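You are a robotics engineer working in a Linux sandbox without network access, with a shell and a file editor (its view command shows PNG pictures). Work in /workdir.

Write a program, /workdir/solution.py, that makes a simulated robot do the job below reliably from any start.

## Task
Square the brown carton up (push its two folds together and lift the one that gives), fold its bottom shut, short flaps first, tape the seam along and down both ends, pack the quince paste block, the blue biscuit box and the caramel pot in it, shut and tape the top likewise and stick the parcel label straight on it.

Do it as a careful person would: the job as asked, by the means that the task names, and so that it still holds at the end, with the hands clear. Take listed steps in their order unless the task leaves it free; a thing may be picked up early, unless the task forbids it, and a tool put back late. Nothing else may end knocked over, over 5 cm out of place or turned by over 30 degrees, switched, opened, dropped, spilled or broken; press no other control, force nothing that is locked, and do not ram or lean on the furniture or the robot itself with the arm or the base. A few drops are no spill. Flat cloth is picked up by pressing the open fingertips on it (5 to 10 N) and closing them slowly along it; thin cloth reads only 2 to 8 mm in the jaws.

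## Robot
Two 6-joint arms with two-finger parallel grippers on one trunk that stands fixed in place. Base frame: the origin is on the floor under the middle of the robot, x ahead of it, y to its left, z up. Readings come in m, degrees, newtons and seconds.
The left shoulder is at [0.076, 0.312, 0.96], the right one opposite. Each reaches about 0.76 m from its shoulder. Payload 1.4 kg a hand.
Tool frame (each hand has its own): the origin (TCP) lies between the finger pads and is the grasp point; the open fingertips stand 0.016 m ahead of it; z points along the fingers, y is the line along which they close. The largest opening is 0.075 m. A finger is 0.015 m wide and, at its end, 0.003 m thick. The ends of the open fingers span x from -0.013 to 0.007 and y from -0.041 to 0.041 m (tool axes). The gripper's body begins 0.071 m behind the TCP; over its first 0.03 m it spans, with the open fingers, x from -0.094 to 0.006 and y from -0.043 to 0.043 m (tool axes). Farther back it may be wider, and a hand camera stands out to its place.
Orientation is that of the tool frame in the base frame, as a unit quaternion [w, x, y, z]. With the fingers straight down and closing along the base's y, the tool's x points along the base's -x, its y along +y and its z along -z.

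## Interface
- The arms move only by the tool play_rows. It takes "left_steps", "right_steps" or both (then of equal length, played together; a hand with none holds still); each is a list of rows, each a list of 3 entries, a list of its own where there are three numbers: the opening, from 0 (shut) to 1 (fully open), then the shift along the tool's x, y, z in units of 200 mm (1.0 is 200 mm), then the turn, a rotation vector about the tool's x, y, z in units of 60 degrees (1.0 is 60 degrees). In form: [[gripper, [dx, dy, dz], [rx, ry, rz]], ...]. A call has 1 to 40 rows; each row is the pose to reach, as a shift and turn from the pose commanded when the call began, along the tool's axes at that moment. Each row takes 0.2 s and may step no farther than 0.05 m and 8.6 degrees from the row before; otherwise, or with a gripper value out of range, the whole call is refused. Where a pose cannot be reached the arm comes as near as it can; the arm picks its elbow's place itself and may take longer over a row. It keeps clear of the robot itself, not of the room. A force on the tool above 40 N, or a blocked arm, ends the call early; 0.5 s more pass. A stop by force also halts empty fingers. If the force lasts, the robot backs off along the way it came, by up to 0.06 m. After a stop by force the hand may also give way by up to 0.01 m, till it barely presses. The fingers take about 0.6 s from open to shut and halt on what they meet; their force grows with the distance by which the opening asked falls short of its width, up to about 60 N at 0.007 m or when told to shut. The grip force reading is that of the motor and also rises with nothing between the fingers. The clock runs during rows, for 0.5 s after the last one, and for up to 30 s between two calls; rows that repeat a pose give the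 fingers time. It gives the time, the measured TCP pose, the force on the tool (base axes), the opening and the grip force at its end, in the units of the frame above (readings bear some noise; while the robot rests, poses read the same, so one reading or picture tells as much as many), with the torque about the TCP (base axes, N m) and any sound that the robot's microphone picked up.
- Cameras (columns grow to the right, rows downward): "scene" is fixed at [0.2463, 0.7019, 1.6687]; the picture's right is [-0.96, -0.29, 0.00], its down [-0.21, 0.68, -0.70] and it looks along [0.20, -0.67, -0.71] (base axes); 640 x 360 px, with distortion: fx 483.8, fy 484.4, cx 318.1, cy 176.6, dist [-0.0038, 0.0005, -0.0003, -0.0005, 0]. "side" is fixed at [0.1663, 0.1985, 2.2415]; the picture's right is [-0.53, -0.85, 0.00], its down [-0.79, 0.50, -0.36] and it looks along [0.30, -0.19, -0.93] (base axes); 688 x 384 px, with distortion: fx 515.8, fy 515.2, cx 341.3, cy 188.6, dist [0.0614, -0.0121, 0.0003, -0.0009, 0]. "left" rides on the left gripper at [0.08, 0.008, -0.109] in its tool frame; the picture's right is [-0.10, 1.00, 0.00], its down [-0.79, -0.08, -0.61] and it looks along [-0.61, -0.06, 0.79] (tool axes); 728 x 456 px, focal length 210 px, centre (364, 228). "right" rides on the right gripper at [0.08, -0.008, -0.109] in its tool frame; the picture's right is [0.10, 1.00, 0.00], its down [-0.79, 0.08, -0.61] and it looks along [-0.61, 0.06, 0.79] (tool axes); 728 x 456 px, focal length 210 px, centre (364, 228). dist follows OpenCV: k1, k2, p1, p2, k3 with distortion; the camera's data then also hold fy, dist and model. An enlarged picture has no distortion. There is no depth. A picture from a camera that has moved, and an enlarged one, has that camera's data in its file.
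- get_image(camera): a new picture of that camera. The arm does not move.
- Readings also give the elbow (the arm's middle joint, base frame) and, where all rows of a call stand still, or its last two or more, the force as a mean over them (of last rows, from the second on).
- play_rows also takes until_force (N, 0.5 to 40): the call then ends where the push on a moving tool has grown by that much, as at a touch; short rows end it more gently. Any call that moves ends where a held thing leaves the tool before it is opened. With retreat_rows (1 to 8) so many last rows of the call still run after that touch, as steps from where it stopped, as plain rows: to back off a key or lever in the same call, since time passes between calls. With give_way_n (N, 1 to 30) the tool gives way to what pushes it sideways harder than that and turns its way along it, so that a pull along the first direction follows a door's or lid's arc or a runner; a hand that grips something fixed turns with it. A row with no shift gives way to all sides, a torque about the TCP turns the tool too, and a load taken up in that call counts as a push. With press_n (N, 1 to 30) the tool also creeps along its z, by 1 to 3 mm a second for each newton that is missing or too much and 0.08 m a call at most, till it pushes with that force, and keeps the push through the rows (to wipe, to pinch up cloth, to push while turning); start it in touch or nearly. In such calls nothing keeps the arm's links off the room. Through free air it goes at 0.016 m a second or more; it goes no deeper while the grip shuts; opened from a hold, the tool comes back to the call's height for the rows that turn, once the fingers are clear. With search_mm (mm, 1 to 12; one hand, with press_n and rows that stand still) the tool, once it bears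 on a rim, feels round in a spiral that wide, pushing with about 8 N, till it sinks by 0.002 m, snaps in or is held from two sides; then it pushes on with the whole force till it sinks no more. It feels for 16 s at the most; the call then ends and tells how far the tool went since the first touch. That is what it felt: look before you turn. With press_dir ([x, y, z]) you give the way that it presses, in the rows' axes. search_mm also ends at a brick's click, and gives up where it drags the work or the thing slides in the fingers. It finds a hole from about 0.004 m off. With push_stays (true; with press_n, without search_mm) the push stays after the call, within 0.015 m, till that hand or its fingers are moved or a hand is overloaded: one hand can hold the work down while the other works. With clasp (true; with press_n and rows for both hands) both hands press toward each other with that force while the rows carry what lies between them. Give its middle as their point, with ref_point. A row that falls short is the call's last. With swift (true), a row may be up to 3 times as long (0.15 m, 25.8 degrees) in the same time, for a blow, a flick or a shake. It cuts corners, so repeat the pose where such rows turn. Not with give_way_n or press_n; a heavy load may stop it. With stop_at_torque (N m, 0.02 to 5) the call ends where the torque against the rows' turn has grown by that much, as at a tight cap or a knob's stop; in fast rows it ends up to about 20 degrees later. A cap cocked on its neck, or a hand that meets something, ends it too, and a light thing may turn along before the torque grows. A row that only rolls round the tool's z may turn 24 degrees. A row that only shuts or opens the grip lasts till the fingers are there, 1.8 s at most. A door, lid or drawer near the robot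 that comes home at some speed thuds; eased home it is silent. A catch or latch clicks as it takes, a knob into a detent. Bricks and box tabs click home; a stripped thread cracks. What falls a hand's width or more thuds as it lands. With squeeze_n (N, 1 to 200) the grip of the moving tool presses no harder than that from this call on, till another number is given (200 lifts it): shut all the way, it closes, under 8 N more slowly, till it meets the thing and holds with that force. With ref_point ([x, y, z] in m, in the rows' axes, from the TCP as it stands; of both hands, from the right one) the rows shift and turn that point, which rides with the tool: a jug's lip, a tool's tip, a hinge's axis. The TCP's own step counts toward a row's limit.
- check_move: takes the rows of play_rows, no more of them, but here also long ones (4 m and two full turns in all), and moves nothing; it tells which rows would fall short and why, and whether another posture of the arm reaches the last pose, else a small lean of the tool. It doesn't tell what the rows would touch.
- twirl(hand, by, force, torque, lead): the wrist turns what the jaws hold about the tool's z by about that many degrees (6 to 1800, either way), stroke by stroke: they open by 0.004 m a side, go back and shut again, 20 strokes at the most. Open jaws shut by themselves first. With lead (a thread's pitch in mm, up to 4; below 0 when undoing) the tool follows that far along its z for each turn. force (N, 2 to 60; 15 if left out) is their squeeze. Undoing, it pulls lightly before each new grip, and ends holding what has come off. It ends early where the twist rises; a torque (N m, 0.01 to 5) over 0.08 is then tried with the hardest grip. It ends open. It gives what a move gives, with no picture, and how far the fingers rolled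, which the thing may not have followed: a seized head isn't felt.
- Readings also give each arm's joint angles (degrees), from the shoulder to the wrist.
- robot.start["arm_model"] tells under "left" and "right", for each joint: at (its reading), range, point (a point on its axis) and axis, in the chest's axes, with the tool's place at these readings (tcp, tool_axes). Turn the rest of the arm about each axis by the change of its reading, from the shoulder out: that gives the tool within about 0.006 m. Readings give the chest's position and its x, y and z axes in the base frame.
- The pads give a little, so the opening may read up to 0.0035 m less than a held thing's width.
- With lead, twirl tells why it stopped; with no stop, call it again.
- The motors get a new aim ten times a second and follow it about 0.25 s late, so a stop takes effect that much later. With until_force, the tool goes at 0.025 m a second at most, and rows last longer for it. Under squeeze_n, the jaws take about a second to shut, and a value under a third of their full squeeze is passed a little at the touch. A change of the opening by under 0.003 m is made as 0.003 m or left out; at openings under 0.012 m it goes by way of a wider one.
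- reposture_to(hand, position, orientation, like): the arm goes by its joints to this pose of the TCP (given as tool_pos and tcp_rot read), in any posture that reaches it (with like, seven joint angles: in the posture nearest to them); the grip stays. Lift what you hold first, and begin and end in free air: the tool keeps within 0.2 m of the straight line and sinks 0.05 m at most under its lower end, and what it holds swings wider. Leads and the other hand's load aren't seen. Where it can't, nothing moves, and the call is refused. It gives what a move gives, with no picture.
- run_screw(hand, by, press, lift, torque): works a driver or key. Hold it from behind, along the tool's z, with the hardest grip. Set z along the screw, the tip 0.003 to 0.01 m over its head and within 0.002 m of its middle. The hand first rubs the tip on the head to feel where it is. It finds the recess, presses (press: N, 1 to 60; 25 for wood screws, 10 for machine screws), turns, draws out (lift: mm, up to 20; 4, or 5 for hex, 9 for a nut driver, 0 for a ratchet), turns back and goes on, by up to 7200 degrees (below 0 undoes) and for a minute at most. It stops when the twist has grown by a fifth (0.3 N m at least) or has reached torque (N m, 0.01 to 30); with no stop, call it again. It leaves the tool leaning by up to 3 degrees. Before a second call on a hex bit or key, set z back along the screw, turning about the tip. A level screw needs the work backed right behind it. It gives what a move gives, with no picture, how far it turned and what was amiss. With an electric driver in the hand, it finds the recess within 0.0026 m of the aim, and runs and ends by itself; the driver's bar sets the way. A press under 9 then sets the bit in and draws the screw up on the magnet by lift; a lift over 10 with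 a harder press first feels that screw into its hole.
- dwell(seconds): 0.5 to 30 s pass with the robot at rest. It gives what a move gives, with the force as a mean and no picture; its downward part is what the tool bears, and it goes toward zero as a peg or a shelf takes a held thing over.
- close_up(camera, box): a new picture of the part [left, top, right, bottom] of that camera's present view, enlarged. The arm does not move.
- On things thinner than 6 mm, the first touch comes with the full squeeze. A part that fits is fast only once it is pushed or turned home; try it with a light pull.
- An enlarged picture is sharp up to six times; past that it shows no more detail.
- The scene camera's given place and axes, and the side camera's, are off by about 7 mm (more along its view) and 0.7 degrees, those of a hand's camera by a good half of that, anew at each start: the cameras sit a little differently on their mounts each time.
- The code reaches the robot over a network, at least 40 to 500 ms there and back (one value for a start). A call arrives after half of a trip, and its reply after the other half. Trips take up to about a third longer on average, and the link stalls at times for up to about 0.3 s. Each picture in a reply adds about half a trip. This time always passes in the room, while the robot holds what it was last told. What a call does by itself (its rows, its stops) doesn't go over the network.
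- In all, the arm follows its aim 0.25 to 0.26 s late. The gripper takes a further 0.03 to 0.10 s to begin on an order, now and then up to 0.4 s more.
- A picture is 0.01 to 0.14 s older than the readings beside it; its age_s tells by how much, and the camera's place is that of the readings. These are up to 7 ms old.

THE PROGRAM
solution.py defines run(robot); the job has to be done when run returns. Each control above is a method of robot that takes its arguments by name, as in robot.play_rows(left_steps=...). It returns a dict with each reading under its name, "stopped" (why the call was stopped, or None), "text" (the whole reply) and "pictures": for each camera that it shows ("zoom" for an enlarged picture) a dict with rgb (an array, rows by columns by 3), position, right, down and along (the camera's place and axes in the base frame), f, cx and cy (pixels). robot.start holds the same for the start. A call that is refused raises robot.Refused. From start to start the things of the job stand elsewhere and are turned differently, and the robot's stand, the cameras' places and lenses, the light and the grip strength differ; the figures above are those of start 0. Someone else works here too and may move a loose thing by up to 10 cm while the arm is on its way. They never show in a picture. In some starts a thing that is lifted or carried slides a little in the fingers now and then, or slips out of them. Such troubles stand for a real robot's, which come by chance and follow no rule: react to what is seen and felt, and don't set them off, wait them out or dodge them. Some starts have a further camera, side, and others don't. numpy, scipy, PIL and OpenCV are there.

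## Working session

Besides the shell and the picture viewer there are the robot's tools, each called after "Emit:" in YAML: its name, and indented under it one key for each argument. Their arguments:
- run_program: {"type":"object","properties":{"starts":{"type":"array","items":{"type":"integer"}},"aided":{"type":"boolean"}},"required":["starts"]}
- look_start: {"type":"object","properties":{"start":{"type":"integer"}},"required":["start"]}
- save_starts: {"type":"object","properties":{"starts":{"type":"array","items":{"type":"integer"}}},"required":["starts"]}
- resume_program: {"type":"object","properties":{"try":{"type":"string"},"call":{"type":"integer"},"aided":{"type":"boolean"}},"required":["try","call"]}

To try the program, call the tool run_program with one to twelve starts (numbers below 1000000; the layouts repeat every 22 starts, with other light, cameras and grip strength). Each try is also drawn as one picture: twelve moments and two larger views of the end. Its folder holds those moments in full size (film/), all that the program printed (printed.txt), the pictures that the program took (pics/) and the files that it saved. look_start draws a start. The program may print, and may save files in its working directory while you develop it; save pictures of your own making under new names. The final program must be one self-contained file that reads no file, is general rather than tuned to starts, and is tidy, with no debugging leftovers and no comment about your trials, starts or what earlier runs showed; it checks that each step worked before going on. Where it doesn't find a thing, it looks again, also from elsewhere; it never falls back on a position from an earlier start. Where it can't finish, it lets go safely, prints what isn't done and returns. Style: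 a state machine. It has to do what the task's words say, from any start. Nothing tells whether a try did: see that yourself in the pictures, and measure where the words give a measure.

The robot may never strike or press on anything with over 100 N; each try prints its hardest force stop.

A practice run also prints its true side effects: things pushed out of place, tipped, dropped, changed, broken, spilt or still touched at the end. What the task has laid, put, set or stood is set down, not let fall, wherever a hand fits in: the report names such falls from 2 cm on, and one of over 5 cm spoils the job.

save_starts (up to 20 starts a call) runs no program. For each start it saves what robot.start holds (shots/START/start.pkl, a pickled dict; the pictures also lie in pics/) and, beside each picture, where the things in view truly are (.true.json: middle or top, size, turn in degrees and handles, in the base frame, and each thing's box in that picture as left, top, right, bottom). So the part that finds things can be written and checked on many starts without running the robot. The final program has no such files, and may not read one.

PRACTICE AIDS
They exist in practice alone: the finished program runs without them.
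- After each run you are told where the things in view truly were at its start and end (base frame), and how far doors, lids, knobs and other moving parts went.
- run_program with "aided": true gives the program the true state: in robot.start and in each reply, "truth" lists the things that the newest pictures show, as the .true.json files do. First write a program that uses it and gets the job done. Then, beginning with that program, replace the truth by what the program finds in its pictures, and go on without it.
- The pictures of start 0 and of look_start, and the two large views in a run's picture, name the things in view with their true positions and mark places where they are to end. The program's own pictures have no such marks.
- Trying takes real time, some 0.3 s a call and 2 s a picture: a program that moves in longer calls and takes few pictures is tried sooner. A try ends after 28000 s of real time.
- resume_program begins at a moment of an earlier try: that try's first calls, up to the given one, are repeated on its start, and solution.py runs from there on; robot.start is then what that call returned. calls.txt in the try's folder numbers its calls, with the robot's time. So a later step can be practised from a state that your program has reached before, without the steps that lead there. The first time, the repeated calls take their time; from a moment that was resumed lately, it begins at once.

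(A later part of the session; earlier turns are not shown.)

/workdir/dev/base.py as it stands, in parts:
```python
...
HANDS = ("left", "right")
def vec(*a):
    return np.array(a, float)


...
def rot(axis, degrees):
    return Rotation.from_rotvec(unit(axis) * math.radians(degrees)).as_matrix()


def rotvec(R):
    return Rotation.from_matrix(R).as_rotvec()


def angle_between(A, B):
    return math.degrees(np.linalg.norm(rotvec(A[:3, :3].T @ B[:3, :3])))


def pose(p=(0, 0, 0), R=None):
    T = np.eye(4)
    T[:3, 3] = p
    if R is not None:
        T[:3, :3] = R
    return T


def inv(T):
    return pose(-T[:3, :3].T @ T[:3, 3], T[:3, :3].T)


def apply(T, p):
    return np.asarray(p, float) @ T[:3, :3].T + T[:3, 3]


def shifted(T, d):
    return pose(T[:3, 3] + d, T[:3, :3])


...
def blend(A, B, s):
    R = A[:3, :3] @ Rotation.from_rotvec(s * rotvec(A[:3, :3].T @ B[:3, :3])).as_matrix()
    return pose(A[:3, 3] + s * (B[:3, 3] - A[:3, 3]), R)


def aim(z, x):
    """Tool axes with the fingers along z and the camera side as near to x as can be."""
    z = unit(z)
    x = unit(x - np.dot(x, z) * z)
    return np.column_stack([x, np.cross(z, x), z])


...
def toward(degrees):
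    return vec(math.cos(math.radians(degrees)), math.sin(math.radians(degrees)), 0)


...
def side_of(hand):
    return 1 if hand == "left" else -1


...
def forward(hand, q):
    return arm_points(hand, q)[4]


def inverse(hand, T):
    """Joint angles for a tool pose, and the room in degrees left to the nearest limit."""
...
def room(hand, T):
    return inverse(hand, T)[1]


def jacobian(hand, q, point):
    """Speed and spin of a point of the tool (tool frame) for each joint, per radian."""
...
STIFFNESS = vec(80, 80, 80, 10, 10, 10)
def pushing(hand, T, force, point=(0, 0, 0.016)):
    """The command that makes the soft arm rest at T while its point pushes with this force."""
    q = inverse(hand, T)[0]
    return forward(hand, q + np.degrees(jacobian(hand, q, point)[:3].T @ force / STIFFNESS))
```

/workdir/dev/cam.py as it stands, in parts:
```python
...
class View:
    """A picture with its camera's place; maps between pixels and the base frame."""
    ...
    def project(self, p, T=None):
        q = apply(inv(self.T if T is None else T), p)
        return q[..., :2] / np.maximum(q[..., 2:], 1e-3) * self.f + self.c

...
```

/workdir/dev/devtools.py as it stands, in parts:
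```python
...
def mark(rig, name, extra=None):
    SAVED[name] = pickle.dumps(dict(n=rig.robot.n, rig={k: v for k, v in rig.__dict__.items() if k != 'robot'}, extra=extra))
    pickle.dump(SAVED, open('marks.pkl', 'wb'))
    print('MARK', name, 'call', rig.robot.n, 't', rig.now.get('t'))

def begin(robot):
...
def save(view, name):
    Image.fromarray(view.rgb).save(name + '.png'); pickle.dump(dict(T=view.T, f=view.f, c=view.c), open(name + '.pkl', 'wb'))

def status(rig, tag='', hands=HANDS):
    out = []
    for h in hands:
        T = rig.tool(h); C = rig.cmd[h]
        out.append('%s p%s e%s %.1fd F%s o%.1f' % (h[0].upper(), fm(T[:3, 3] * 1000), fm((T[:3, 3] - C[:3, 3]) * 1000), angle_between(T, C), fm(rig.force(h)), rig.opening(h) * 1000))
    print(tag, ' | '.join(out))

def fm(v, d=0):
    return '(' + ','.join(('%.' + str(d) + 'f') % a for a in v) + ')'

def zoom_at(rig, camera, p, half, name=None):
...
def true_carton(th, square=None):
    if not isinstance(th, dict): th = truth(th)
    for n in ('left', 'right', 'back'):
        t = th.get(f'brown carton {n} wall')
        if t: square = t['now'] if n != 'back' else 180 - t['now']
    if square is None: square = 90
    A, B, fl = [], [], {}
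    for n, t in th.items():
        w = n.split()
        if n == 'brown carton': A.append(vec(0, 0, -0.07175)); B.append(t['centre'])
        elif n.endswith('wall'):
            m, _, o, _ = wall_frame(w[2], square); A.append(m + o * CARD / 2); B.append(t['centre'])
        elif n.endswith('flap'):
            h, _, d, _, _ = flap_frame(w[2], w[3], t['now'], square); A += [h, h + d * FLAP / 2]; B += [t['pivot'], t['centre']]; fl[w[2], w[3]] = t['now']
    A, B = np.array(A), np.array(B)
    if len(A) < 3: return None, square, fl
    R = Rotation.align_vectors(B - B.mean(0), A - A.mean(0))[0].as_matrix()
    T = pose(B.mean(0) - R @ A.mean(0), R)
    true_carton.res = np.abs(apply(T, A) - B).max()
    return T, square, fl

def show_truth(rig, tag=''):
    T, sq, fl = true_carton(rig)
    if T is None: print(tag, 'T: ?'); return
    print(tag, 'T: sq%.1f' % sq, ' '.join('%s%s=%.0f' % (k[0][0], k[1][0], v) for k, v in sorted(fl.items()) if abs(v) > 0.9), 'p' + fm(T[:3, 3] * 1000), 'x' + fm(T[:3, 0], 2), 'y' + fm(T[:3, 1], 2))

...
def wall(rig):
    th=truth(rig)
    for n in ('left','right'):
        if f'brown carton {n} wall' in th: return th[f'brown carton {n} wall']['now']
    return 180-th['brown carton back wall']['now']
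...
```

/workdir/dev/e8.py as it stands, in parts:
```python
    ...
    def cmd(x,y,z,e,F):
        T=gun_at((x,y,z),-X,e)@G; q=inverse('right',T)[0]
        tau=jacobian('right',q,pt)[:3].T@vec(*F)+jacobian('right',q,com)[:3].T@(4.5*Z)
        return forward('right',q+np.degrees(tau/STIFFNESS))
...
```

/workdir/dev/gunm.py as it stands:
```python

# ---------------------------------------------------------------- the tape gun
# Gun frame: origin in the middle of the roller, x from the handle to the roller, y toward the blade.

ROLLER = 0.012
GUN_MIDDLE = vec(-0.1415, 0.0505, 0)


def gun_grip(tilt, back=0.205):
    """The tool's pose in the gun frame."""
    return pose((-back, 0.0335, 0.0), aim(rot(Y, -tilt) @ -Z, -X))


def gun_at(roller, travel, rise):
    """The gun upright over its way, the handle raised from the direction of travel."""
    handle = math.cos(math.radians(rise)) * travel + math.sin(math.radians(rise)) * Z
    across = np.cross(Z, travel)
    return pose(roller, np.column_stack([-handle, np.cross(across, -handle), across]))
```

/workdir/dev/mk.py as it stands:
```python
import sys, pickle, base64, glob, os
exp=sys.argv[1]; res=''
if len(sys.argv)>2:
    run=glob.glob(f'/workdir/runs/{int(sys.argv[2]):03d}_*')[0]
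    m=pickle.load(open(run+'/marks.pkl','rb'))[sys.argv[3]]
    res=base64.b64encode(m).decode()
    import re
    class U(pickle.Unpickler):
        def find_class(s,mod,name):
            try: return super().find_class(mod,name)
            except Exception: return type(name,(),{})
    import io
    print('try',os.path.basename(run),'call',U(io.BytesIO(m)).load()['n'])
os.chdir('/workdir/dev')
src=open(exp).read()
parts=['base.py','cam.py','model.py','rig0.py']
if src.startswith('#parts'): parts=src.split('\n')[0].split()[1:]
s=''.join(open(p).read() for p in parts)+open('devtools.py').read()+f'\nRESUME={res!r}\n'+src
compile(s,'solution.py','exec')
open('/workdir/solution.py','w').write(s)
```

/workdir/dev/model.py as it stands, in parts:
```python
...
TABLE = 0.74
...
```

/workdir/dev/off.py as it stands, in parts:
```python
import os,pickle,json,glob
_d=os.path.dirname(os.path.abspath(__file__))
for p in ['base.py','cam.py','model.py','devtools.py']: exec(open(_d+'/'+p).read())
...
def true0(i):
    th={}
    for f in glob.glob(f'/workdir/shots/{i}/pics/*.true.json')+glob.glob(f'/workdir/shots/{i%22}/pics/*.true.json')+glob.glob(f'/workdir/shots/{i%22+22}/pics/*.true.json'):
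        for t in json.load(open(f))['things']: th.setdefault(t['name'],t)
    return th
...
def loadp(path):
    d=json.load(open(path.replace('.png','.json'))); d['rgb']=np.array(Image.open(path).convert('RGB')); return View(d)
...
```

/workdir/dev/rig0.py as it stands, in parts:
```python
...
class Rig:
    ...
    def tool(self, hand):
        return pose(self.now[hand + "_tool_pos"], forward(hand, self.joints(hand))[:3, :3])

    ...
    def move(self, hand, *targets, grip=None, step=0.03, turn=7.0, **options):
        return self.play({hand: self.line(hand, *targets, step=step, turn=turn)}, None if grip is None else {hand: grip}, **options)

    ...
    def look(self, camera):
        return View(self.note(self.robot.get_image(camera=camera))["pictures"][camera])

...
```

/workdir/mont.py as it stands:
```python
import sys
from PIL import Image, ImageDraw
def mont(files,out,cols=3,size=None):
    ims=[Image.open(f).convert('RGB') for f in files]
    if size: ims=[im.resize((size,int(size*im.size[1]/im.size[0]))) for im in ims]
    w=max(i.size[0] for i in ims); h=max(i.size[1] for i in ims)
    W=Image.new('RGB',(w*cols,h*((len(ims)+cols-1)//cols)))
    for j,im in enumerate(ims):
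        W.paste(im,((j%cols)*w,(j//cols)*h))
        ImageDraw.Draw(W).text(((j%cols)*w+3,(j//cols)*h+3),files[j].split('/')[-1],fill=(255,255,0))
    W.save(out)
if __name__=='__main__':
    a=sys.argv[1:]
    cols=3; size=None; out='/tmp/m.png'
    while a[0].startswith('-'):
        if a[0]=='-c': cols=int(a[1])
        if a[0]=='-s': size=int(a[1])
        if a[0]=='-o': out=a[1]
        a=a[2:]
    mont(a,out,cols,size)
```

View /tmp/m.png

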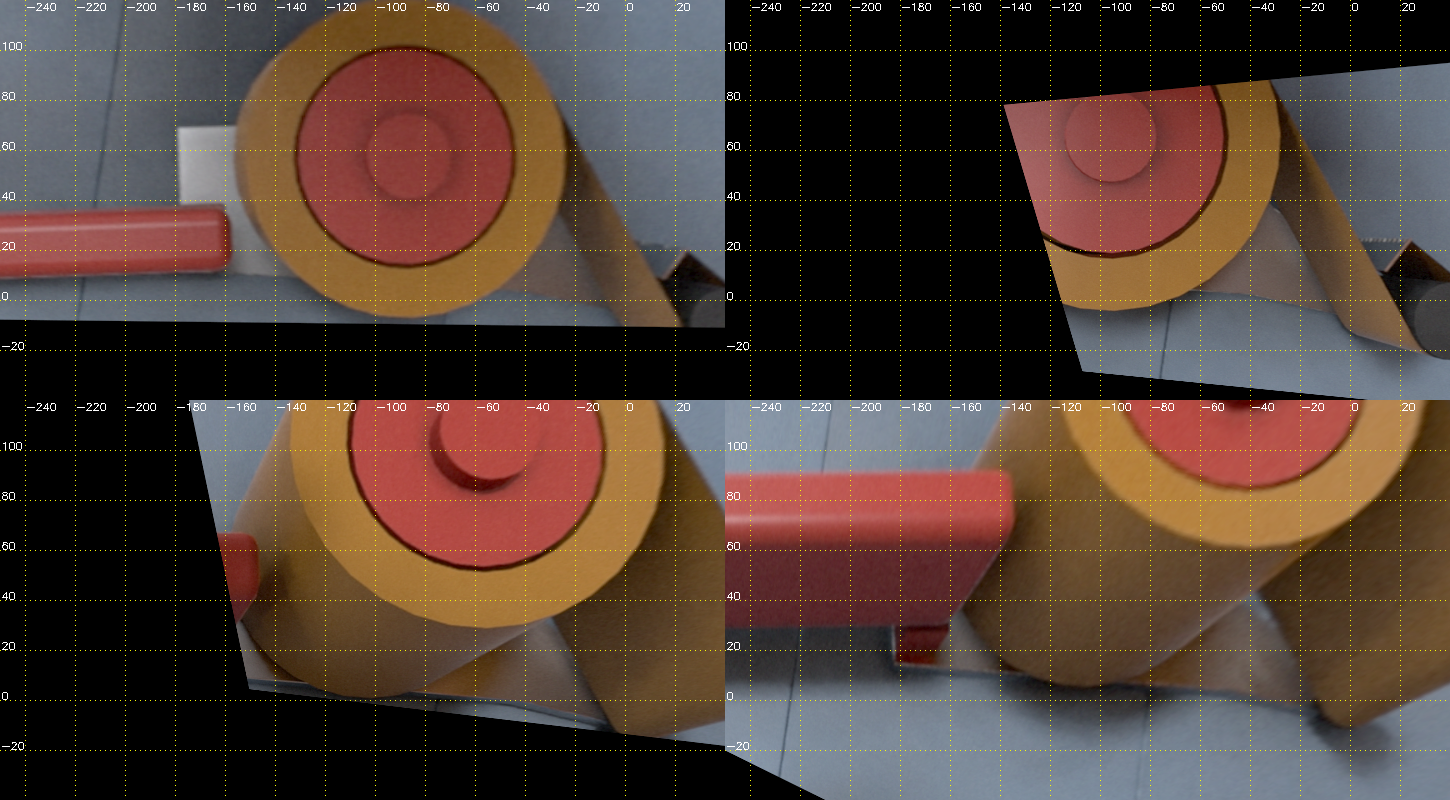

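```bash
cd /workdir; cat > /tmp/a.py <<'E'
exec(open('/workdir/dev/off.py').read().replace("os.path.dirname(os.path.abspath(__file__))","'/workdir/dev'"))
exec(open('/workdir/dev/gunm.py').read())
def path(W,h,top):
    u=-toward(h); c=vec(W[0],W[1],top)
    return [gun_at(c+a*u+b*Z,u,e) for a,b,e in ((-.125,-.04,80),(-.12,-0.01,70),(-.09,.012,55),(0,.012,50),(.11,.012,45),(.121,-.045,45),(.121,-.045,75))]
for top in (0.916,0.845):
 for t in (20,28,36):
  G=gun_grip(t,0.19)
  for wx in (0.44,0.47,0.50):
    for wy in (-0.25,-0.2,-0.15,-0.1,-0.05):
      best=max((min(room('right',S@G) for S in path((wx,wy),h,top)),h) for h in range(-40,20,5))
      print('%3d(%3d)'%best,end=' ')
    print(top,t,wx)
E
python3 /tmp/a.py
```

```text
  9(-20)  14(-10)  10( -5)  10(  0)  -3(  5) 0.916 20 0.44
 10(-20)   8(-15)   1(-10)  -3( -5) -16( -5) 0.916 20 0.47
 -3(-25)  -4(-15) -10(-15) -13(-10) -22(-10) 0.916 20 0.5
 13(-20)  11(-10)  13( -5)  10(  0)  -3(  0) 0.916 28 0.44
 13(-20)   9(-15)   5(-10)   1( -5) -11( -5) 0.916 28 0.47
  1(-25)  -2(-20)  -5(-15) -16(-15) -17(-10) 0.916 28 0.5
 14(-20)   8(-10)   9( -5)  -1( -5)  -1(  0) 0.916 36 0.44
  8(-20)   7(-15)   4(-10)  -6(-10) -16(-10) 0.916 36 0.47
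  1(-25)   0(-20) -12(-20) -13(-15) -21(-15) 0.916 36 0.5
  7(-15)  11( -5)   8(  0)   4(  5)   0(  5) 0.845 20 0.44
  6(-15)   2(-10)   1( -5)   3(  0)  -6(  0) 0.845 20 0.47
  0(-20)   0(-15)   1(-10)  -1( -5) -14( -5) 0.845 20 0.5
 10(-10)  10( -5)   5(  0)   3(  5)   0(  5) 0.845 28 0.44
  4(-15)   1(-10)   1( -5)   2(  0)  -1(  0) 0.845 28 0.47
  0(-20)   0(-15)   2(-10)  -7(-10)  -9( -5) 0.845 28 0.5
 12(-10)   8( -5)   5(  0)   4(  5)   2(  5) 0.845 36 0.44
  4(-15)   2(-10)   2( -5)   1( -5)   0(  0) 0.845 36 0.47
  1(-20)   2(-15)   3(-10)  -5(-10) -14(-10) 0.845 36 0.5
```

```bash
cd /workdir
cat > /tmp/a.py <<'E'
exec(open('/workdir/dev/off.py').read().replace("os.path.dirname(os.path.abspath(__file__))","'/workdir/dev'"))
import itertools
def corners(t):
    R=rot(Z,t['yaw']); s=np.array(t['size'])/2
    return np.array(t['centre'])+np.array(list(itertools.product((-1,1),repeat=3)))*s@R.T
for i in range(0,40,2):
  out=[]
  for cam in ('left','right','scene'):
    f=f'/workdir/shots/{i}/pics/000_{cam}.png'; v=loadp(f); th=json.load(open(f.replace('.png','.true.json')))['things']; H,W=v.rgb.shape[:2]
    it=[(corners(t),np.array(t['box'],float)) for t in th if 'size' in t and 'centre' in t and 'box' in t and t['name'] in ('brown carton','quince paste block','blue biscuit box','parcel label') and min(t['box'])>2 and t['box'][2]<W-2 and t['box'][3]<H-2]
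    if len(it)<2: out.append(cam+' -'); continue
    def res(x):
        T=v.T@pose(x[3:]*0.01,Rotation.from_rotvec(np.radians(x[:3])).as_matrix()); r=[]
        for c,b in it:
            uv=v.project(c,T)+0.5; r+=list(np.r_[uv.min(0),uv.max(0)]-b)
        return np.r_[r,x[:3]*0.05,x[3:]*0.8]
    s=least_squares(res,np.zeros(6)); out.append('%s n%d r%s t%s %.1f>%.1f'%(cam[0],len(it),fm(s.x[:3],1),fm(s.x[3:]*10),np.abs(res(np.zeros(6))[:-6]).mean(),np.abs(s.fun[:-6]).mean()))
  print(i,' | '.join(out))
E
python3 /tmp/a.py
```

```text
0 l n4 r(2.2,-9.8,3.4) t(159,32,32) 12.6>7.5 | r n3 r(-1.4,-3.1,-3.6) t(17,-10,10) 8.2>3.8 | s n4 r(13.2,3.2,-2.6) t(-72,224,-31) 9.5>5.7
2 l n4 r(7.7,-15.4,-6.1) t(98,13,114) 11.5>5.8 | r n3 r(3.2,1.5,-0.8) t(-6,12,3) 5.8>2.6 | s n3 r(-0.7,-0.4,-0.1) t(2,2,-9) 5.3>0.5
4 l n4 r(5.3,-5.6,1.0) t(51,29,4) 10.7>1.5 | r n3 r(1.8,0.9,-1.0) t(-7,-5,9) 7.3>1.7 | s n2 r(0.3,0.2,-0.1) t(-3,0,4) 1.6>0.2
6 l n2 r(7.0,-2.4,3.0) t(64,58,-14) 10.9>3.2 | r n2 r(2.4,-0.2,-1.3) t(-15,7,-8) 7.5>0.6 | s n3 r(0.2,0.7,-0.2) t(-1,3,-7) 3.1>0.4
8 l n3 r(1.1,-5.2,-4.2) t(56,2,16) 10.2>1.4 | r n2 r(2.4,4.6,-2.6) t(-37,32,-4) 4.9>3.0 | s n3 r(-0.3,-0.4,-1.0) t(4,-1,9) 3.0>0.6
10 l n4 r(-0.9,-9.3,-6.8) t(60,-10,7) 6.6>4.6 | r n2 r(2.9,-3.9,-0.3) t(5,7,-15) 11.2>0.6 | s n3 r(0.2,-0.4,0.1) t(2,5,-11) 1.6>0.6
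12 l n4 r(-3.8,-7.1,1.2) t(60,-20,39) 9.8>7.5 | r n3 r(-0.2,-3.5,-6.5) t(48,15,-26) 7.5>4.4 | s n3 r(-0.7,-0.3,-0.5) t(2,4,3) 4.9>0.6
14 l n3 r(15.9,-16.0,-11.0) t(128,58,76) 15.5>5.6 | r n3 r(-6.5,-9.2,-1.3) t(100,-71,-8) 10.5>6.2 | s n3 r(-0.3,-0.2,-0.5) t(2,-1,-10) 1.6>0.6
16 l n3 r(-0.8,0.7,-2.5) t(5,-21,5) 7.0>1.7 | right - | s n3 r(0.1,0.3,-0.6) t(0,2,-1) 1.4>0.4
18 l n4 r(-0.6,-13.5,-5.6) t(79,-57,96) 11.6>4.6 | r n2 r(1.9,1.0,8.4) t(-44,-12,-23) 8.3>2.5 | s n4 r(6.4,2.2,-1.5) t(-50,95,-48) 7.4>2.3
20 l n3 r(0.6,1.5,-0.1) t(-7,12,-8) 3.2>0.4 | r n2 r(2.5,3.1,-5.0) t(-26,14,-2) 10.6>0.8 | s n3 r(0.2,2.3,0.4) t(-29,3,-5) 5.2>2.6
22 l n3 r(-2.5,1.7,0.7) t(-24,-2,-42) 9.6>1.7 | r n2 r(0.2,3.4,-0.4) t(-56,8,-2) 7.8>7.2 | s n3 r(0.2,0.6,0.4) t(-2,4,-1) 2.6>0.6
24 l n4 r(2.6,-3.5,-5.3) t(25,-7,26) 8.1>1.9 | r n2 r(3.8,0.7,0.8) t(-9,17,-22) 5.5>0.6 | s n4 r(4.3,2.6,-1.9) t(-51,84,-68) 4.4>2.9
26 l n4 r(5.5,-4.1,1.1) t(45,18,0) 10.3>1.7 | r n3 r(-1.6,0.8,0.9) t(-44,-26,-6) 12.1>5.2 | s n4 r(14.7,8.0,-5.7) t(-135,257,-15) 7.6>5.9
28 l n2 r(7.3,-2.6,2.7) t(61,58,-14) 10.3>3.1 | r n2 r(1.9,-0.7,-1.8) t(-14,11,-5) 8.0>0.8 | s n4 r(6.3,2.9,-1.1) t(-59,97,-68) 6.3>3.9
30 l n3 r(1.5,-5.4,-4.9) t(59,4,17) 9.4>1.3 | r n2 r(2.1,2.9,1.3) t(-14,23,-5) 4.1>1.5 | s n4 r(14.1,4.1,-2.0) t(-77,261,-27) 5.8>5.4
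32 l n4 r(0.1,-8.9,-7.0) t(58,-1,-11) 7.4>4.3 | r n2 r(2.4,-4.8,-0.7) t(5,9,-16) 12.2>0.9 | s n3 r(1.0,-1.5,2.0) t(38,46,-67) 4.9>3.3
34 l n4 r(7.2,-16.5,-1.8) t(137,24,162) 18.9>5.5 | r n3 r(0.9,-7.7,-7.5) t(68,28,-32) 8.2>5.9 | s n3 r(0.2,-0.4,0.2) t(0,6,-10) 2.3>1.3
36 l n3 r(7.5,-4.2,-6.4) t(26,30,11) 9.1>1.4 | r n2 r(2.0,2.6,-2.8) t(-14,-5,-4) 19.0>1.1 | s n3 r(0.6,0.8,-0.0) t(-7,7,25) 3.1>2.7
38 l n3 r(-2.4,0.8,-2.5) t(5,-32,2) 7.4>1.9 | right - | s n3 r(-0.3,-0.5,0.1) t(5,2,-8) 2.4>0.7
```

```bash
cd /workdir
cat > dev/e9.py <<'E'
def v_pose(C,a,half=0.028,lean=None):
    """open fingers astride the right fold of the lying tube"""
    ey=C[:3,1]; ax=C[:3,0]; r=math.radians(a)
    corner=apply(C,(0,-0.105,-0.07))+0.14*(-math.cos(r)*ey+math.sin(r)*Z)
    lean=(180-a)/2 if lean is None else lean
    R=aim(math.sin(math.radians(lean))*ey-math.cos(math.radians(lean))*Z,-ax)
    if a>=80:
        return pose(corner+R[:,2]*((half/math.tan(r/2))-0.0035/math.sin(r/2)-0.016),R)
    low=apply(C,(0,-0.105,-0.07))+0.105*(-math.cos(r)*ey+math.sin(r)*Z)-0.0035*(math.sin(r)*ey+math.cos(r)*Z)
    return pose(low-R@vec(0,-half,0.016),R)
def run(robot):
    rig,_=begin(robot)
    rig.look('side'); C=true_carton(rig)[0]; ey=C[:3,1]
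    rig.move('right',shifted(rig.tool('right'),-0.05*ey-0.03*Z),shifted(rig.tool('right'),-0.17*ey-0.08*Z),step=0.015); show_truth(rig,'rel')
    C=true_carton(rig)[0]; w=wall(rig)
    P=v_pose(C,w,lean=45); P[2,3]+=max(0,0.745-apply(P,(0,-0.031,0.016))[2])
    rig.move('right',shifted(P,-0.06*ey),grip=0.056/0.075)
    rig.move('right',shifted(P,-0.02*ey),step=0.01); status(rig,'in'); save(rig.look('right'),'a')
    for a in (35,50,65,78):
        rig.move('right',v_pose(C,a,lean=45),step=0.01); print(a,wall(rig),end='; ')
    rig.move('right',pushing('right',v_pose(C,88),-7*Z+2*ey),step=0.01); status(rig,'v'); show_truth(rig)
    zoom_at(rig,'scene',apply(C,(0,-0.05,0.05)),0.12,'b')
    rig.move('left',shifted(rig.tool('left'),0.02*ey+0.02*Z),shifted(rig.tool('left'),0.15*ey+0.15*Z)); show_truth(rig,'left off')
    mark(rig,'v')
    for top in (135,142):
        rig.move('right',*[pushing('right',v_pose(C,a),-6*Z+1.5*ey) for a in np.linspace(95,top,6)],step=0.01); status(rig,'top',['right']); show_truth(rig)
        rig.move('right',*[pushing('right',v_pose(C,a),-3*Z) for a in np.linspace(top-8,88,6)],step=0.012); show_truth(rig,'back')
        rig.move('right',v_pose(C,88)@pose(-0.06*Z)); show_truth(rig,'free')
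        if wall(rig)>86: break
        rig.move('right',pushing('right',v_pose(C,max(80,wall(rig))),-6*Z),step=0.01)
    mark(rig,'tube')
E
python3 dev/mk.py e9.py 14 sq
```

```text
try 014_start13 call 33
```

Emit:
resume_program:
  try: "014_start13"
  call: 33
  aided: true

```text
start 13: the program ran to its end; ended at 85 s after 21 calls; force stops 1, the hardest at 40 N; side effects: none; picture: runs/017_start13/film.png
truly, at the start (base frame, m): brown carton middle [0.475, -0.08, 0.742], turned -90.0 degrees; quince paste block middle [0.361, 0.182, 0.758], turned -178.0 degrees; brown carton inside top [0.43, -0.08, 0.813], turned -90.0 degrees; blue biscuit box middle [0.61, 0.275, 0.761], turned -114.0 degrees; caramel pot middle [0.45, 0.358, 0.764], turned 125.0 degrees; parcel label middle [0.665, 0.11, 0.815], turned -90.0 degrees; brown carton front bottom flap middle [0.389, -0.08, 0.742], turned to 0.0 degrees (shut 90.0, open 0.0); brown carton left bottom flap middle [0.393, -0.045, 0.748], turned to 0.0 degrees (shut 90.0, open 0.0); brown carton back bottom flap middle [0.389, -0.22, 0.751], turned to 0.0 degrees (shut 90.0, open 0.0); brown carton right bottom flap middle [0.393, -0.255, 0.744], turned to -0.0 degrees (shut 90.0, open 0.0); brown carton left wall middle [0.475, -0.045, 0.748], turned to 2.0 degrees (shut 90.0, open 0.0); brown carton back wall middle [0.475, -0.22, 0.751], turned to 178.0 degrees (shut 90.0, open 0.0); brown carton right wall middle [0.475, -0.255, 0.744], turned to 2.0 degrees (shut 90.0, open 0.0); brown carton left top flap middle [0.557, -0.045, 0.748], turned to 0.0 degrees (shut 90.0, open 0.0); brown carton front top flap middle [0.561, -0.08, 0.742], turned to 0.0 degrees (shut 90.0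, open 0.0); brown carton back top flap middle [0.561, -0.22, 0.751], turned to 0.0 degrees (shut 90.0, open 0.0)
truly, at the end (base frame, m): brown carton middle [0.459, 0.181, 0.742], turned -87.0 degrees; quince paste block middle [0.344, 0.305, 0.758], turned -176.0 degrees; brown carton inside top [0.414, 0.179, 0.813], turned -87.0 degrees; blue biscuit box middle [0.62, 0.322, 0.761], turned -135.0 degrees; caramel pot middle [0.45, 0.358, 0.764], turned 125.0 degrees; parcel label middle [0.665, 0.11, 0.815], turned -90.0 degrees; brown carton left wall middle [0.456, 0.226, 0.78], turned to 29.2 degrees (shut 90.0, open 0.0); brown carton left top flap middle [0.539, 0.229, 0.779], turned to 0.7 degrees (shut 90.0, open 0.0); brown carton left bottom flap middle [0.374, 0.221, 0.779], turned to 1.3 degrees (shut 90.0, open 0.0); brown carton front top flap middle [0.545, 0.185, 0.742], turned to 1.0 degrees (shut 90.0, open 0.0); brown carton right wall middle [0.467, 0.014, 0.776], turned to 29.2 degrees (shut 90.0, open 0.0); brown carton right bottom flap middle [0.385, 0.01, 0.776], turned to 0.0 degrees (shut 90.0, open 0.0); brown carton back wall middle [0.465, 0.059, 0.814], turned to 150.8 degrees (shut 90.0, open 0.0); brown carton front bottom flap middle [0.372, 0.177, 0.742], turned to 0.4 degrees (shut 90.0, open 0.0); brown carton back top flap middle [0.551, 0.063, 0.814], turned to 0.0 degrees (shut 90.0, open 0.0); brown carton right top flap middle [0.549, 0.018, 0.776], turned to -0.0 degrees (shut 90.0, open 0.0)
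truly, parts that move: brown carton front bottom flap turns from 90 (shut) to 0 (open) degrees: 0 at the start, 0 to 0.7 on the way, 0.4 at the end; brown carton left bottom flap turns from 90 (shut) to 0 (open) degrees: 0 at the start, 0 to 1.4 on the way, 1.3 at the end; brown carton back bottom flap turns from 90 (shut) to 0 (open) degrees: 0 at the start, 0 to 0 on the way, 0 at the end; brown carton right bottom flap turns from 90 (shut) to 0 (open) degrees: -0 at the start, -0 to -0 on the way, 0 at the end; brown carton left wall turns from 90 (shut) to 0 (open) degrees: 2 at the start, 2 to 93.2 on the way, 29.2 at the end; brown carton back wall turns from 90 (shut) to 0 (open) degrees: 178 at the start, 86.8 to 178 on the way, 150.8 at the end; brown carton right wall turns from 90 (shut) to 0 (open) degrees: 2 at the start, 2 to 93.2 on the way, 29.2 at the end; brown carton left top flap turns from 90 (shut) to 0 (open) degrees: 0 at the start, 0 to 0.8 on the way, 0.7 at the end
rel T: sq38.4  p(469,-19,814) x(1.00,-0.08,0.00) y(0.08,1.00,-0.00)
in L p(481,97,755) e(4,-5,11) 2.1d F(0,1,2) o0.0 | R p(453,-219,839) e(0,-0,1) 2.5d F(2,-2,-1) o55.7
35 38.4; 50 49.4; 65 62.7; 78 74.8; v L p(482,97,754) e(5,-5,11) 2.1d F(1,1,1) o0.0 | R p(461,-133,874) e(7,-5,22) 4.0d F(2,-4,5) o56.2
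 T: sq81.1  p(470,-21,814) x(1.00,-0.08,0.00) y(0.08,1.00,0.01)
left off T: sq51.4 ft=1 p(469,43,816) x(1.00,-0.06,0.00) y(0.06,1.00,-0.02)
MARK v call 46 t 63.6
top R p(472,-26,854) e(9,5,26) 5.6d F(-4,-3,1) o56.5
 T: sq46.9 ft=1 lb=1 p(468,145,816) x(1.00,0.02,-0.01) y(-0.02,1.00,-0.01)
back T: sq38.8 ft=1 lb=1 p(465,143,814) x(1.00,0.00,0.00) y(-0.00,1.00,0.00)
free T: sq38.8 ft=1 lb=1 p(465,143,814) x(1.00,0.00,0.00) y(-0.00,1.00,0.00)
top R p(470,-23,836) e(6,-3,18) 2.8d F(-2,-3,0) o55.8
 T: sq29.1 ft=1 lb=1 p(459,181,814) x(1.00,0.05,-0.00) y(-0.05,1.00,-0.00)
back T: sq29.2 ft=1 lb=1 p(459,181,814) x(1.00,0.05,-0.00) y(-0.05,1.00,0.00)
free T: sq29.2 ft=1 lb=1 p(459,181,814) x(1.00,0.05,-0.00) y(-0.05,1.00,0.00)
MARK tube call 54 t 85.0
```

```bash
cd /workdir/runs/017_start13; python3 ../../mont.py -c 2 -s 700 a.png b.png
```

```text
(no output)
```

View /tmp/m.png

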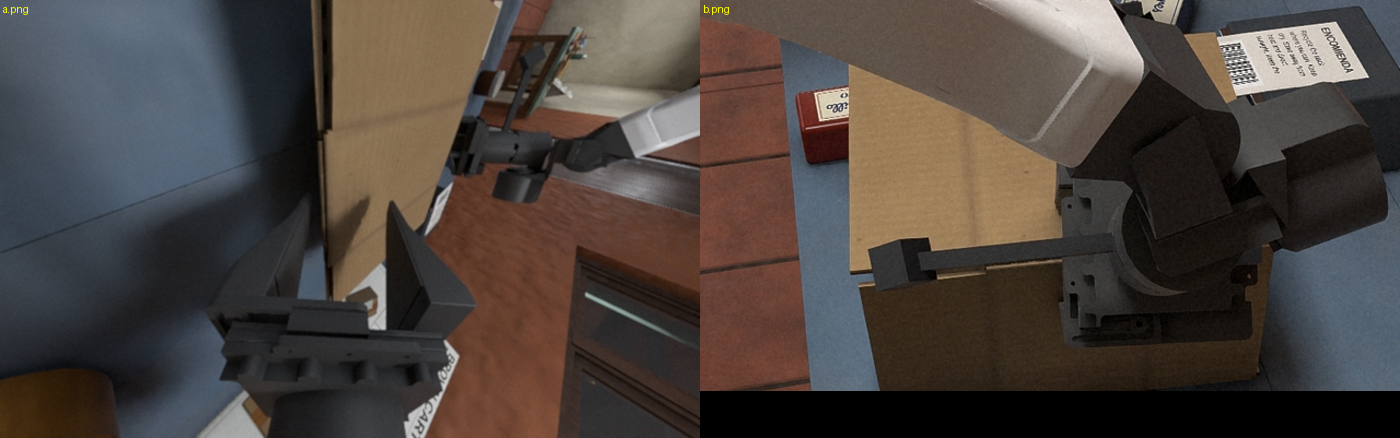

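```bash
cd /workdir
cat > dev/rig1.py <<'E'

# ---------------------------------------------------------------- moving the arms

TIP = vec(0, 0, 0.016)


class Rig:
    """Both arms, moved by poses in the base frame."""

    def __init__(self, robot):
        self.robot = robot
        self.now = {}
        self.note(robot.start)
        self.cmd = {h: self.tool(h) for h in HANDS}
        self.grip = {h: min(1.0, self.now[h + "_opening"] / 0.075) for h in HANDS}
        self.load = {h: None for h in HANDS}

    def note(self, reply):
        self.now.update({k: v for k, v in reply.items() if k != "pictures"})
        return reply

    def joints(self, hand):
        return np.delete(self.now[hand + "_joint angles"], 2)

    def tool(self, hand):
        return pose(self.now[hand + "_tool_pos"], forward(hand, self.joints(hand))[:3, :3])

    def force(self, hand):
        return np.array(self.now[hand + "_wrist_force"], float)

    def opening(self, hand):
        return self.now[hand + "_opening"]

    def order(self, hand, T, force=None, point=TIP):
        """The command that makes the soft arm rest at T with its load while a point of the tool pushes."""
        loads = [l for l in (self.load[hand], None if force is None else (force, point)) if l is not None]
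        if not loads:
            return T
        q = inverse(hand, T)[0]
        return forward(hand, q + np.degrees(sum(jacobian(hand, q, p)[:3].T @ f for f, p in loads) / STIFFNESS))

    def play(self, paths, grips=None, **options):
        """Plays one pose a row for each hand; returns why it was stopped, or None."""
        count = max(len(p) for p in paths.values())
        paths = {h: list(p) + [p[-1]] * (count - len(p)) for h, p in paths.items()}
        g = {}
        for h in paths:
            v = (grips or {}).get(h, self.grip[h])
            v = list(v) if np.ndim(v) else [v]
            g[h] = v + [v[-1]] * (count - len(v))
        for first in range(0, count, 40):
            steps = {}
            for h, path in paths.items():
                back = inv(self.cmd[h])
                rows = []
                for T, grip in zip(path[first:first + 40], g[h][first:first + 40]):
                    D = back @ T
                    rows.append([float(grip), (D[:3, 3] / 0.2).tolist(), (rotvec(D[:3, :3]) / math.radians(60)).tolist()])
                steps[h + "_steps"] = rows
            reply = self.note(self.robot.play_rows(**steps, **options))
            last = min(first + 40, count) - 1
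            for h in paths:
                self.grip[h] = g[h][last]
                lost = reply["stopped"] or any(k.startswith(h + " hand out of reach") for k in reply)
                self.cmd[h] = self.tool(h) if lost else paths[h][last]
            if reply["stopped"]:
                return reply["stopped"]
        return None

    def go(self, step=0.03, turn=7.0, grips=None, **ways):
        """Moves the named hands in straight lines through their poses, keeping them in step."""
        options = {k: ways.pop(k) for k in list(ways) if k not in HANDS}
        ways = {h: [w] if isinstance(w, np.ndarray) else list(w) for h, w in ways.items()}
        paths, at = {h: [] for h in ways}, {h: self.cmd[h] for h in ways}
        for i in range(max(map(len, ways.values()))):
            to = {h: w[min(i, len(w) - 1)] for h, w in ways.items()}
            n = max(1, math.ceil(max(max(np.linalg.norm(to[h][:3, 3] - at[h][:3, 3]) / step, angle_between(at[h], to[h]) / turn) for h in ways)))
            for h in ways:
                paths[h] += [blend(at[h], to[h], (k + 1) / n) for k in range(n)]
            at = to
        return self.play(paths, grips and {h: w / 0.075 for h, w in grips.items()}, **options)

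    def swing(self, hand, *targets, step=0.04, turn=7.5):
        path, a = [], inverse(hand, self.cmd[hand])[0]
        for B in targets:
            b = inverse(hand, B)[0]
            fine = [forward(hand, a + (b - a) * s) for s in np.linspace(0, 1, 41)]
            cost = np.cumsum([0] + [max(np.linalg.norm(P[:3, 3] - Q[:3, 3]) / step, angle_between(P, Q) / turn) for P, Q in zip(fine, fine[1:])])
            n = max(1, math.ceil(cost[-1]))
            path += [forward(hand, a + (b - a) * s) for s in np.interp(np.linspace(0, cost[-1], n + 1)[1:], cost, np.linspace(0, 1, 41))]
            a = b
        return path

    def travel(self, grips=None, **ways):
        """Moves the named hands by their joints through their poses."""
        paths = {h: self.swing(h, *([w] if isinstance(w, np.ndarray) else w)) for h, w in ways.items()}
        return self.play(paths, grips and {h: w / 0.075 for h, w in grips.items()})

    def settle(self, **goals):
        """Adds to the command what the joints' friction has left undone."""
        for _ in range(2):
            off = {h: T[:3, 3] - self.tool(h)[:3, 3] for h, T in goals.items()}
            ways = {h: shifted(self.cmd[h], d) for h, d in off.items() if 0.002 < np.linalg.norm(d) < 0.02}
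            if ways:
                self.go(**ways)

    def set_grip(self, rows=1, squeeze=None, **widths):
        options = {"squeeze_n": squeeze} if squeeze else {}
        return self.play({h: [self.cmd[h]] * rows for h in widths}, {h: w / 0.075 for h, w in widths.items()}, **options)

    def look(self, camera):
        return View(self.note(self.robot.get_image(camera=camera))["pictures"][camera])

    def zoom(self, camera, box):
        return View(self.note(self.robot.close_up(camera=camera, box=[float(b) for b in box]))["pictures"]["zoom"])
E
cat > dev/s1.py <<'E'

def sind(a): return math.sin(math.radians(a))
def cosd(a): return math.cos(math.radians(a))
def at_point(p, R, point=TIP): return pose(np.asarray(p, float) - R @ point, R)

def drag(rig, C, goal):
    ways = {}
    spots = {"left": vec(0, 0.04, -0.06), "right": vec(0, -0.18, -0.06)}
    def hands(F, depth):
        return {h: at_point(apply(F, p) - depth * Z, aim(-Z - 0.25 * side_of(h) * F[:3, 1], -F[:3, 1] * side_of(h) * 0 - F[:3, 0])) for h, p in spots.items()}
    rig.travel(grips={"left": 0, "right": 0}, **hands(C, -0.06))
    rig.go(step=0.015, **hands(C, 0.0))
    seq = [hands(blend(C, goal, s), 0.0) for s in np.linspace(0, 1, 6)]
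    rig.go(step=0.01, **{h: [rig.order(h, w[h], -6 * Z) for w in seq] for h in HANDS})
    rig.go(**hands(goal, -0.06))

def v_pose(C,a,half=0.028,lean=None):
    ey=C[:3,1]; ax=C[:3,0]
    hinge=apply(C,(0,-0.105,-0.07)); up=-cosd(a)*ey+sind(a)*Z
    lean=(180-a)/2 if lean is None else lean
    R=aim(sind(lean)*ey-cosd(lean)*Z,-ax)
    if a>=80:
        return pose(hinge+0.14*up+R[:,2]*((half*cosd(a/2)-0.0035)/sind(a/2)-0.016),R)
    return at_point(hinge+0.105*up-0.0035*(sind(a)*ey+cosd(a)*Z),R,vec(0,-half,0.016))

def open_up(rig, C):
    ax, ey = C[:3, 0], C[:3, 1]
    lf = apply(C, (0, 0.105, 0)); lf[2] = TABLE; rf = lf - 0.35 * ey
    RL = aim(-sind(36) * ey - cosd(36) * Z, -ax); RR = aim(sind(36) * ey - cosd(36) * Z, -ax)
    pl = vec(0, 0.003, 0.016); pr = vec(0, -0.009, 0.016)
    L = at_point(lf + 0.003 * ey, RL, pl); R = at_point(rf - 0.010 * ey, RR, pr)
    rig.travel(left=shifted(L, 0.02 * ey + 0.05 * Z), right=shifted(R, -0.02 * ey + 0.05 * Z), grips={'left': 0, 'right': 0.012})
    rig.go(step=0.015, left=shifted(L, 0.02 * ey - 0.008 * Z), right=shifted(R, -0.02 * ey - 0.008 * Z))
    rig.go(step=0.006, left=shifted(L, -0.012 * ey - 0.012 * Z), right=shifted(R, 0.012 * ey - 0.012 * Z))
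    L = rig.tool('left'); R = rig.tool('right'); status(rig, 'touch')
    seq = ((8, 0.0), (9, 0.002), (14, 0.008), (14, 0.016), (14, 0.026), (12, 0.04), (8, 0.06), (5, 0.08), (4, 0.10))
    rig.go(step=0.006, left=[rig.order('left', L, -F * ey - 4 * Z) for F, dz in seq],
           right=[rig.order('right', shifted(R, dz * Z + (0.14 - math.sqrt(0.14 ** 2 - dz ** 2)) * ey), F * ey + 0.5 * Z) for F, dz in seq])
    status(rig, 'lifted'); show_truth(rig)
    return L, R

def square_up(rig, L, R):
    C = true_carton(rig)[0]; ey = C[:3, 1]
    def on_arc(a): return shifted(R, 0.135 * (sind(a) * Z + (1 - cosd(a)) * ey))
    rig.go(step=0.01, left=rig.order('left', L, -4 * ey - 4 * Z), right=[rig.order('right', on_arc(a), 3 * (sind(a) * ey + cosd(a) * Z)) for a in (55, 65, 75, 85)])
    show_truth(rig, '85')
    rig.go(step=0.01, right=[on_arc(a) for a in (70, 55, 40, 25)] + [shifted(on_arc(25), -0.04 * ey)])
    show_truth(rig, 'rest'); C = true_carton(rig)[0]; w = wall(rig)
    P = v_pose(C, w, lean=45)
    rig.go(right=shifted(P, -0.06 * ey), grips={'right': 0.056})
    rig.go(step=0.012, right=[shifted(P, -0.02 * ey)] + [rig.order('right', v_pose(C, a, lean=45), 4 * (sind(a) * ey + cosd(a) * Z)) for a in (45, 60, 75, 88)])
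    show_truth(rig, '88')
    rig.go(step=0.01, right=rig.order('right', v_pose(C, 95), -15 * Z + 3 * ey)); status(rig, 'v'); show_truth(rig)
    mark(rig, 'v')
    rig.go(left=[shifted(rig.tool('left'), 0.02 * ey + 0.02 * Z), shifted(rig.tool('left'), 0.1 * ey + 0.15 * Z)]); show_truth(rig, 'left off')
    def press(a): return rig.order('right', v_pose(C, a), -np.interp(a, (95, 110, 140), (15, 10, 5)) * Z + np.interp(a, (95, 110), (3, 0)) * ey)
    for top in (142,):
        rig.go(step=0.01, right=[press(a) for a in np.linspace(100, top, 6)]); status(rig, 'top', ['right']); show_truth(rig)
        rig.go(step=0.01, right=[v_pose(C, a) for a in np.linspace(top - 8, 86, 6)]); show_truth(rig, 'back')
        rig.go(right=v_pose(C, 86) @ pose(-0.06 * Z)); show_truth(rig, 'free')
    mark(rig, 'tube')
E
cat > dev/e10.py <<'E'
#parts base.py cam.py model.py gunm.py rig1.py s1.py
def run(robot):
    rig,_=begin(robot)
    C=true_carton(rig)[0]
    drag(rig,C,pose((0.47,-0.04,C[2,3]))); rig.look('side'); show_truth(rig,'dragged')
    mark(rig,'flat')
    L,R=open_up(rig,true_carton(rig)[0]); mark(rig,'open',(L,R))
    square_up(rig,L,R)
E
python3 dev/mk.py e10.py
```

```text
(no output)
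```

Emit:
run_program:
  starts: [13]
  aided: true

```text
start 13: the program ran to its end; ended at 45 s after 18 calls; force stops 0; side effects: none; picture: runs/018_start13/film.png
truly, at the start (base frame, m): brown carton middle [0.475, -0.08, 0.742], turned -90.0 degrees; quince paste block middle [0.361, 0.182, 0.758], turned -178.0 degrees; brown carton inside top [0.43, -0.08, 0.813], turned -90.0 degrees; blue biscuit box middle [0.61, 0.275, 0.761], turned -114.0 degrees; caramel pot middle [0.45, 0.358, 0.764], turned 125.0 degrees; parcel label middle [0.665, 0.11, 0.815], turned -90.0 degrees; brown carton front bottom flap middle [0.389, -0.08, 0.742], turned to 0.0 degrees (shut 90.0, open 0.0); brown carton left bottom flap middle [0.393, -0.045, 0.748], turned to 0.0 degrees (shut 90.0, open 0.0); brown carton back bottom flap middle [0.389, -0.22, 0.751], turned to 0.0 degrees (shut 90.0, open 0.0); brown carton right bottom flap middle [0.393, -0.255, 0.744], turned to -0.0 degrees (shut 90.0, open 0.0); brown carton left wall middle [0.475, -0.045, 0.748], turned to 2.0 degrees (shut 90.0, open 0.0); brown carton back wall middle [0.475, -0.22, 0.751], turned to 178.0 degrees (shut 90.0, open 0.0); brown carton right wall middle [0.475, -0.255, 0.744], turned to 2.0 degrees (shut 90.0, open 0.0); brown carton left top flap middle [0.557, -0.045, 0.748], turned to 0.0 degrees (shut 90.0, open 0.0); brown carton front top flap middle [0.561, -0.08, 0.742], turned to 0.0 degrees (shut 90.0, open 0.0); brown carton back top flap middle [0.561, -0.22, 0.751], turned to 0.0 degrees (shut 90.0, open 0.0)
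truly, at the end (base frame, m): brown carton middle [0.469, -0.057, 0.742], turned -88.0 degrees; quince paste block middle [0.361, 0.182, 0.758], turned -178.0 degrees; brown carton inside top [0.424, -0.058, 0.813], turned -88.0 degrees; blue biscuit box middle [0.61, 0.275, 0.761], turned -114.0 degrees; caramel pot middle [0.45, 0.358, 0.764], turned 125.0 degrees; parcel label middle [0.665, 0.11, 0.815], turned -90.0 degrees; brown carton right wall middle [0.473, -0.187, 0.809], turned to 70.1 degrees (shut 90.0, open 0.0); brown carton back wall middle [0.471, -0.105, 0.877], turned to 109.9 degrees (shut 90.0, open 0.0); brown carton left wall middle [0.466, 0.026, 0.81], turned to 70.1 degrees (shut 90.0, open 0.0); brown carton right top flap middle [0.556, -0.185, 0.809], turned to -0.0 degrees (shut 90.0, open 0.0); brown carton right bottom flap middle [0.391, -0.19, 0.809], turned to -0.0 degrees (shut 90.0, open 0.0); brown carton back top flap middle [0.557, -0.102, 0.877], turned to -0.0 degrees (shut 90.0, open 0.0); brown carton back bottom flap middle [0.384, -0.107, 0.877], turned to 0.0 degrees (shut 90.0, open 0.0); brown carton left bottom flap middle [0.384, 0.023, 0.81], turned to 0.0 degrees (shut 90.0, open 0.0); brown carton left top flap middle [0.549, 0.029, 0.81], turned to -0.0 degrees (shut 90.0, open 0.0); brown carton front bottom flap middle [0.383, -0.06, 0.742], turned to 0.6 degrees (shut 90.0, open 0.0)
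truly, parts that move: brown carton front bottom flap turns from 90 (shut) to 0 (open) degrees: 0 at the start, 0 to 0.6 on the way, 0.6 at the end; brown carton left bottom flap turns from 90 (shut) to 0 (open) degrees: 0 at the start, 0 to 0 on the way, 0 at the end; brown carton back bottom flap turns from 90 (shut) to 0 (open) degrees: 0 at the start, 0 to 0 on the way, 0 at the end; brown carton right bottom flap turns from 90 (shut) to 0 (open) degrees: -0 at the start, -0 to -0 on the way, -0 at the end; brown carton left wall turns from 90 (shut) to 0 (open) degrees: 2 at the start, 2 to 115.4 on the way, 70.1 at the end; brown carton back wall turns from 90 (shut) to 0 (open) degrees: 178 at the start, 64.6 to 178 on the way, 109.9 at the end; brown carton right wall turns from 90 (shut) to 0 (open) degrees: 2 at the start, 2 to 115.4 on the way, 70.1 at the end; brown carton left top flap turns from 90 (shut) to 0 (open) degrees: 0 at the start, 0 to 0 on the way, -0 at the end
dragged T: sq2.0  p(466,-58,814) x(1.00,0.04,-0.00) y(-0.04,1.00,0.00)
MARK flat call 5 t 7.6
touch L p(465,56,750) e(4,11,8) 1.1d F(-1,5,4) o0.0 | R p(483,-320,756) e(6,-16,10) 2.1d F(2,-6,6) o11.8
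lifted L p(465,56,750) e(6,8,8) 1.1d F(-1,4,4) o0.0 | R p(489,-299,858) e(12,-40,-6) 7.7d F(3,-10,2) o11.4
 T: sq2.0  p(466,-37,841) x(1.00,0.07,0.00) y(-0.07,0.96,-0.28)
MARK open call 9 t 19.3
85 T: sq86.5  p(471,-62,815) x(1.00,0.09,-0.00) y(-0.09,1.00,0.01)
rest T: sq28.0  p(469,-61,814) x(1.00,0.04,-0.00) y(-0.04,1.00,-0.00)
88 T: sq88.9  p(470,-65,819) x(1.00,0.03,-0.02) y(-0.03,1.00,-0.03)
v L p(463,52,750) e(1,6,4) 0.9d F(-1,2,1) o0.0 | R p(470,-152,872) e(7,15,53) 9.5d F(-3,-3,14) o57.8
 T: sq96.8  p(469,-68,815) x(1.00,0.03,0.00) y(-0.03,1.00,0.01)
MARK v call 14 t 34.6
left off T: sq96.1  p(469,-67,814) x(1.00,0.03,0.00) y(-0.03,1.00,0.00)
   [call 16 play_rows] stopped in row 6 (right hand): the held thing left the tool; the commanded pose is now the measured one
top R p(470,-104,869) e(0,0,0) 0.0d F(1,0,2) o55.0
 T: sq115.4  p(469,-57,814) x(1.00,0.03,-0.00) y(-0.03,1.00,0.00)
back T: sq81.0  p(469,-57,814) x(1.00,0.03,0.00) y(-0.03,1.00,0.00)
free T: sq70.2  p(469,-57,814) x(1.00,0.03,-0.00) y(-0.03,1.00,-0.00)
MARK tube call 18 t 44.5
```

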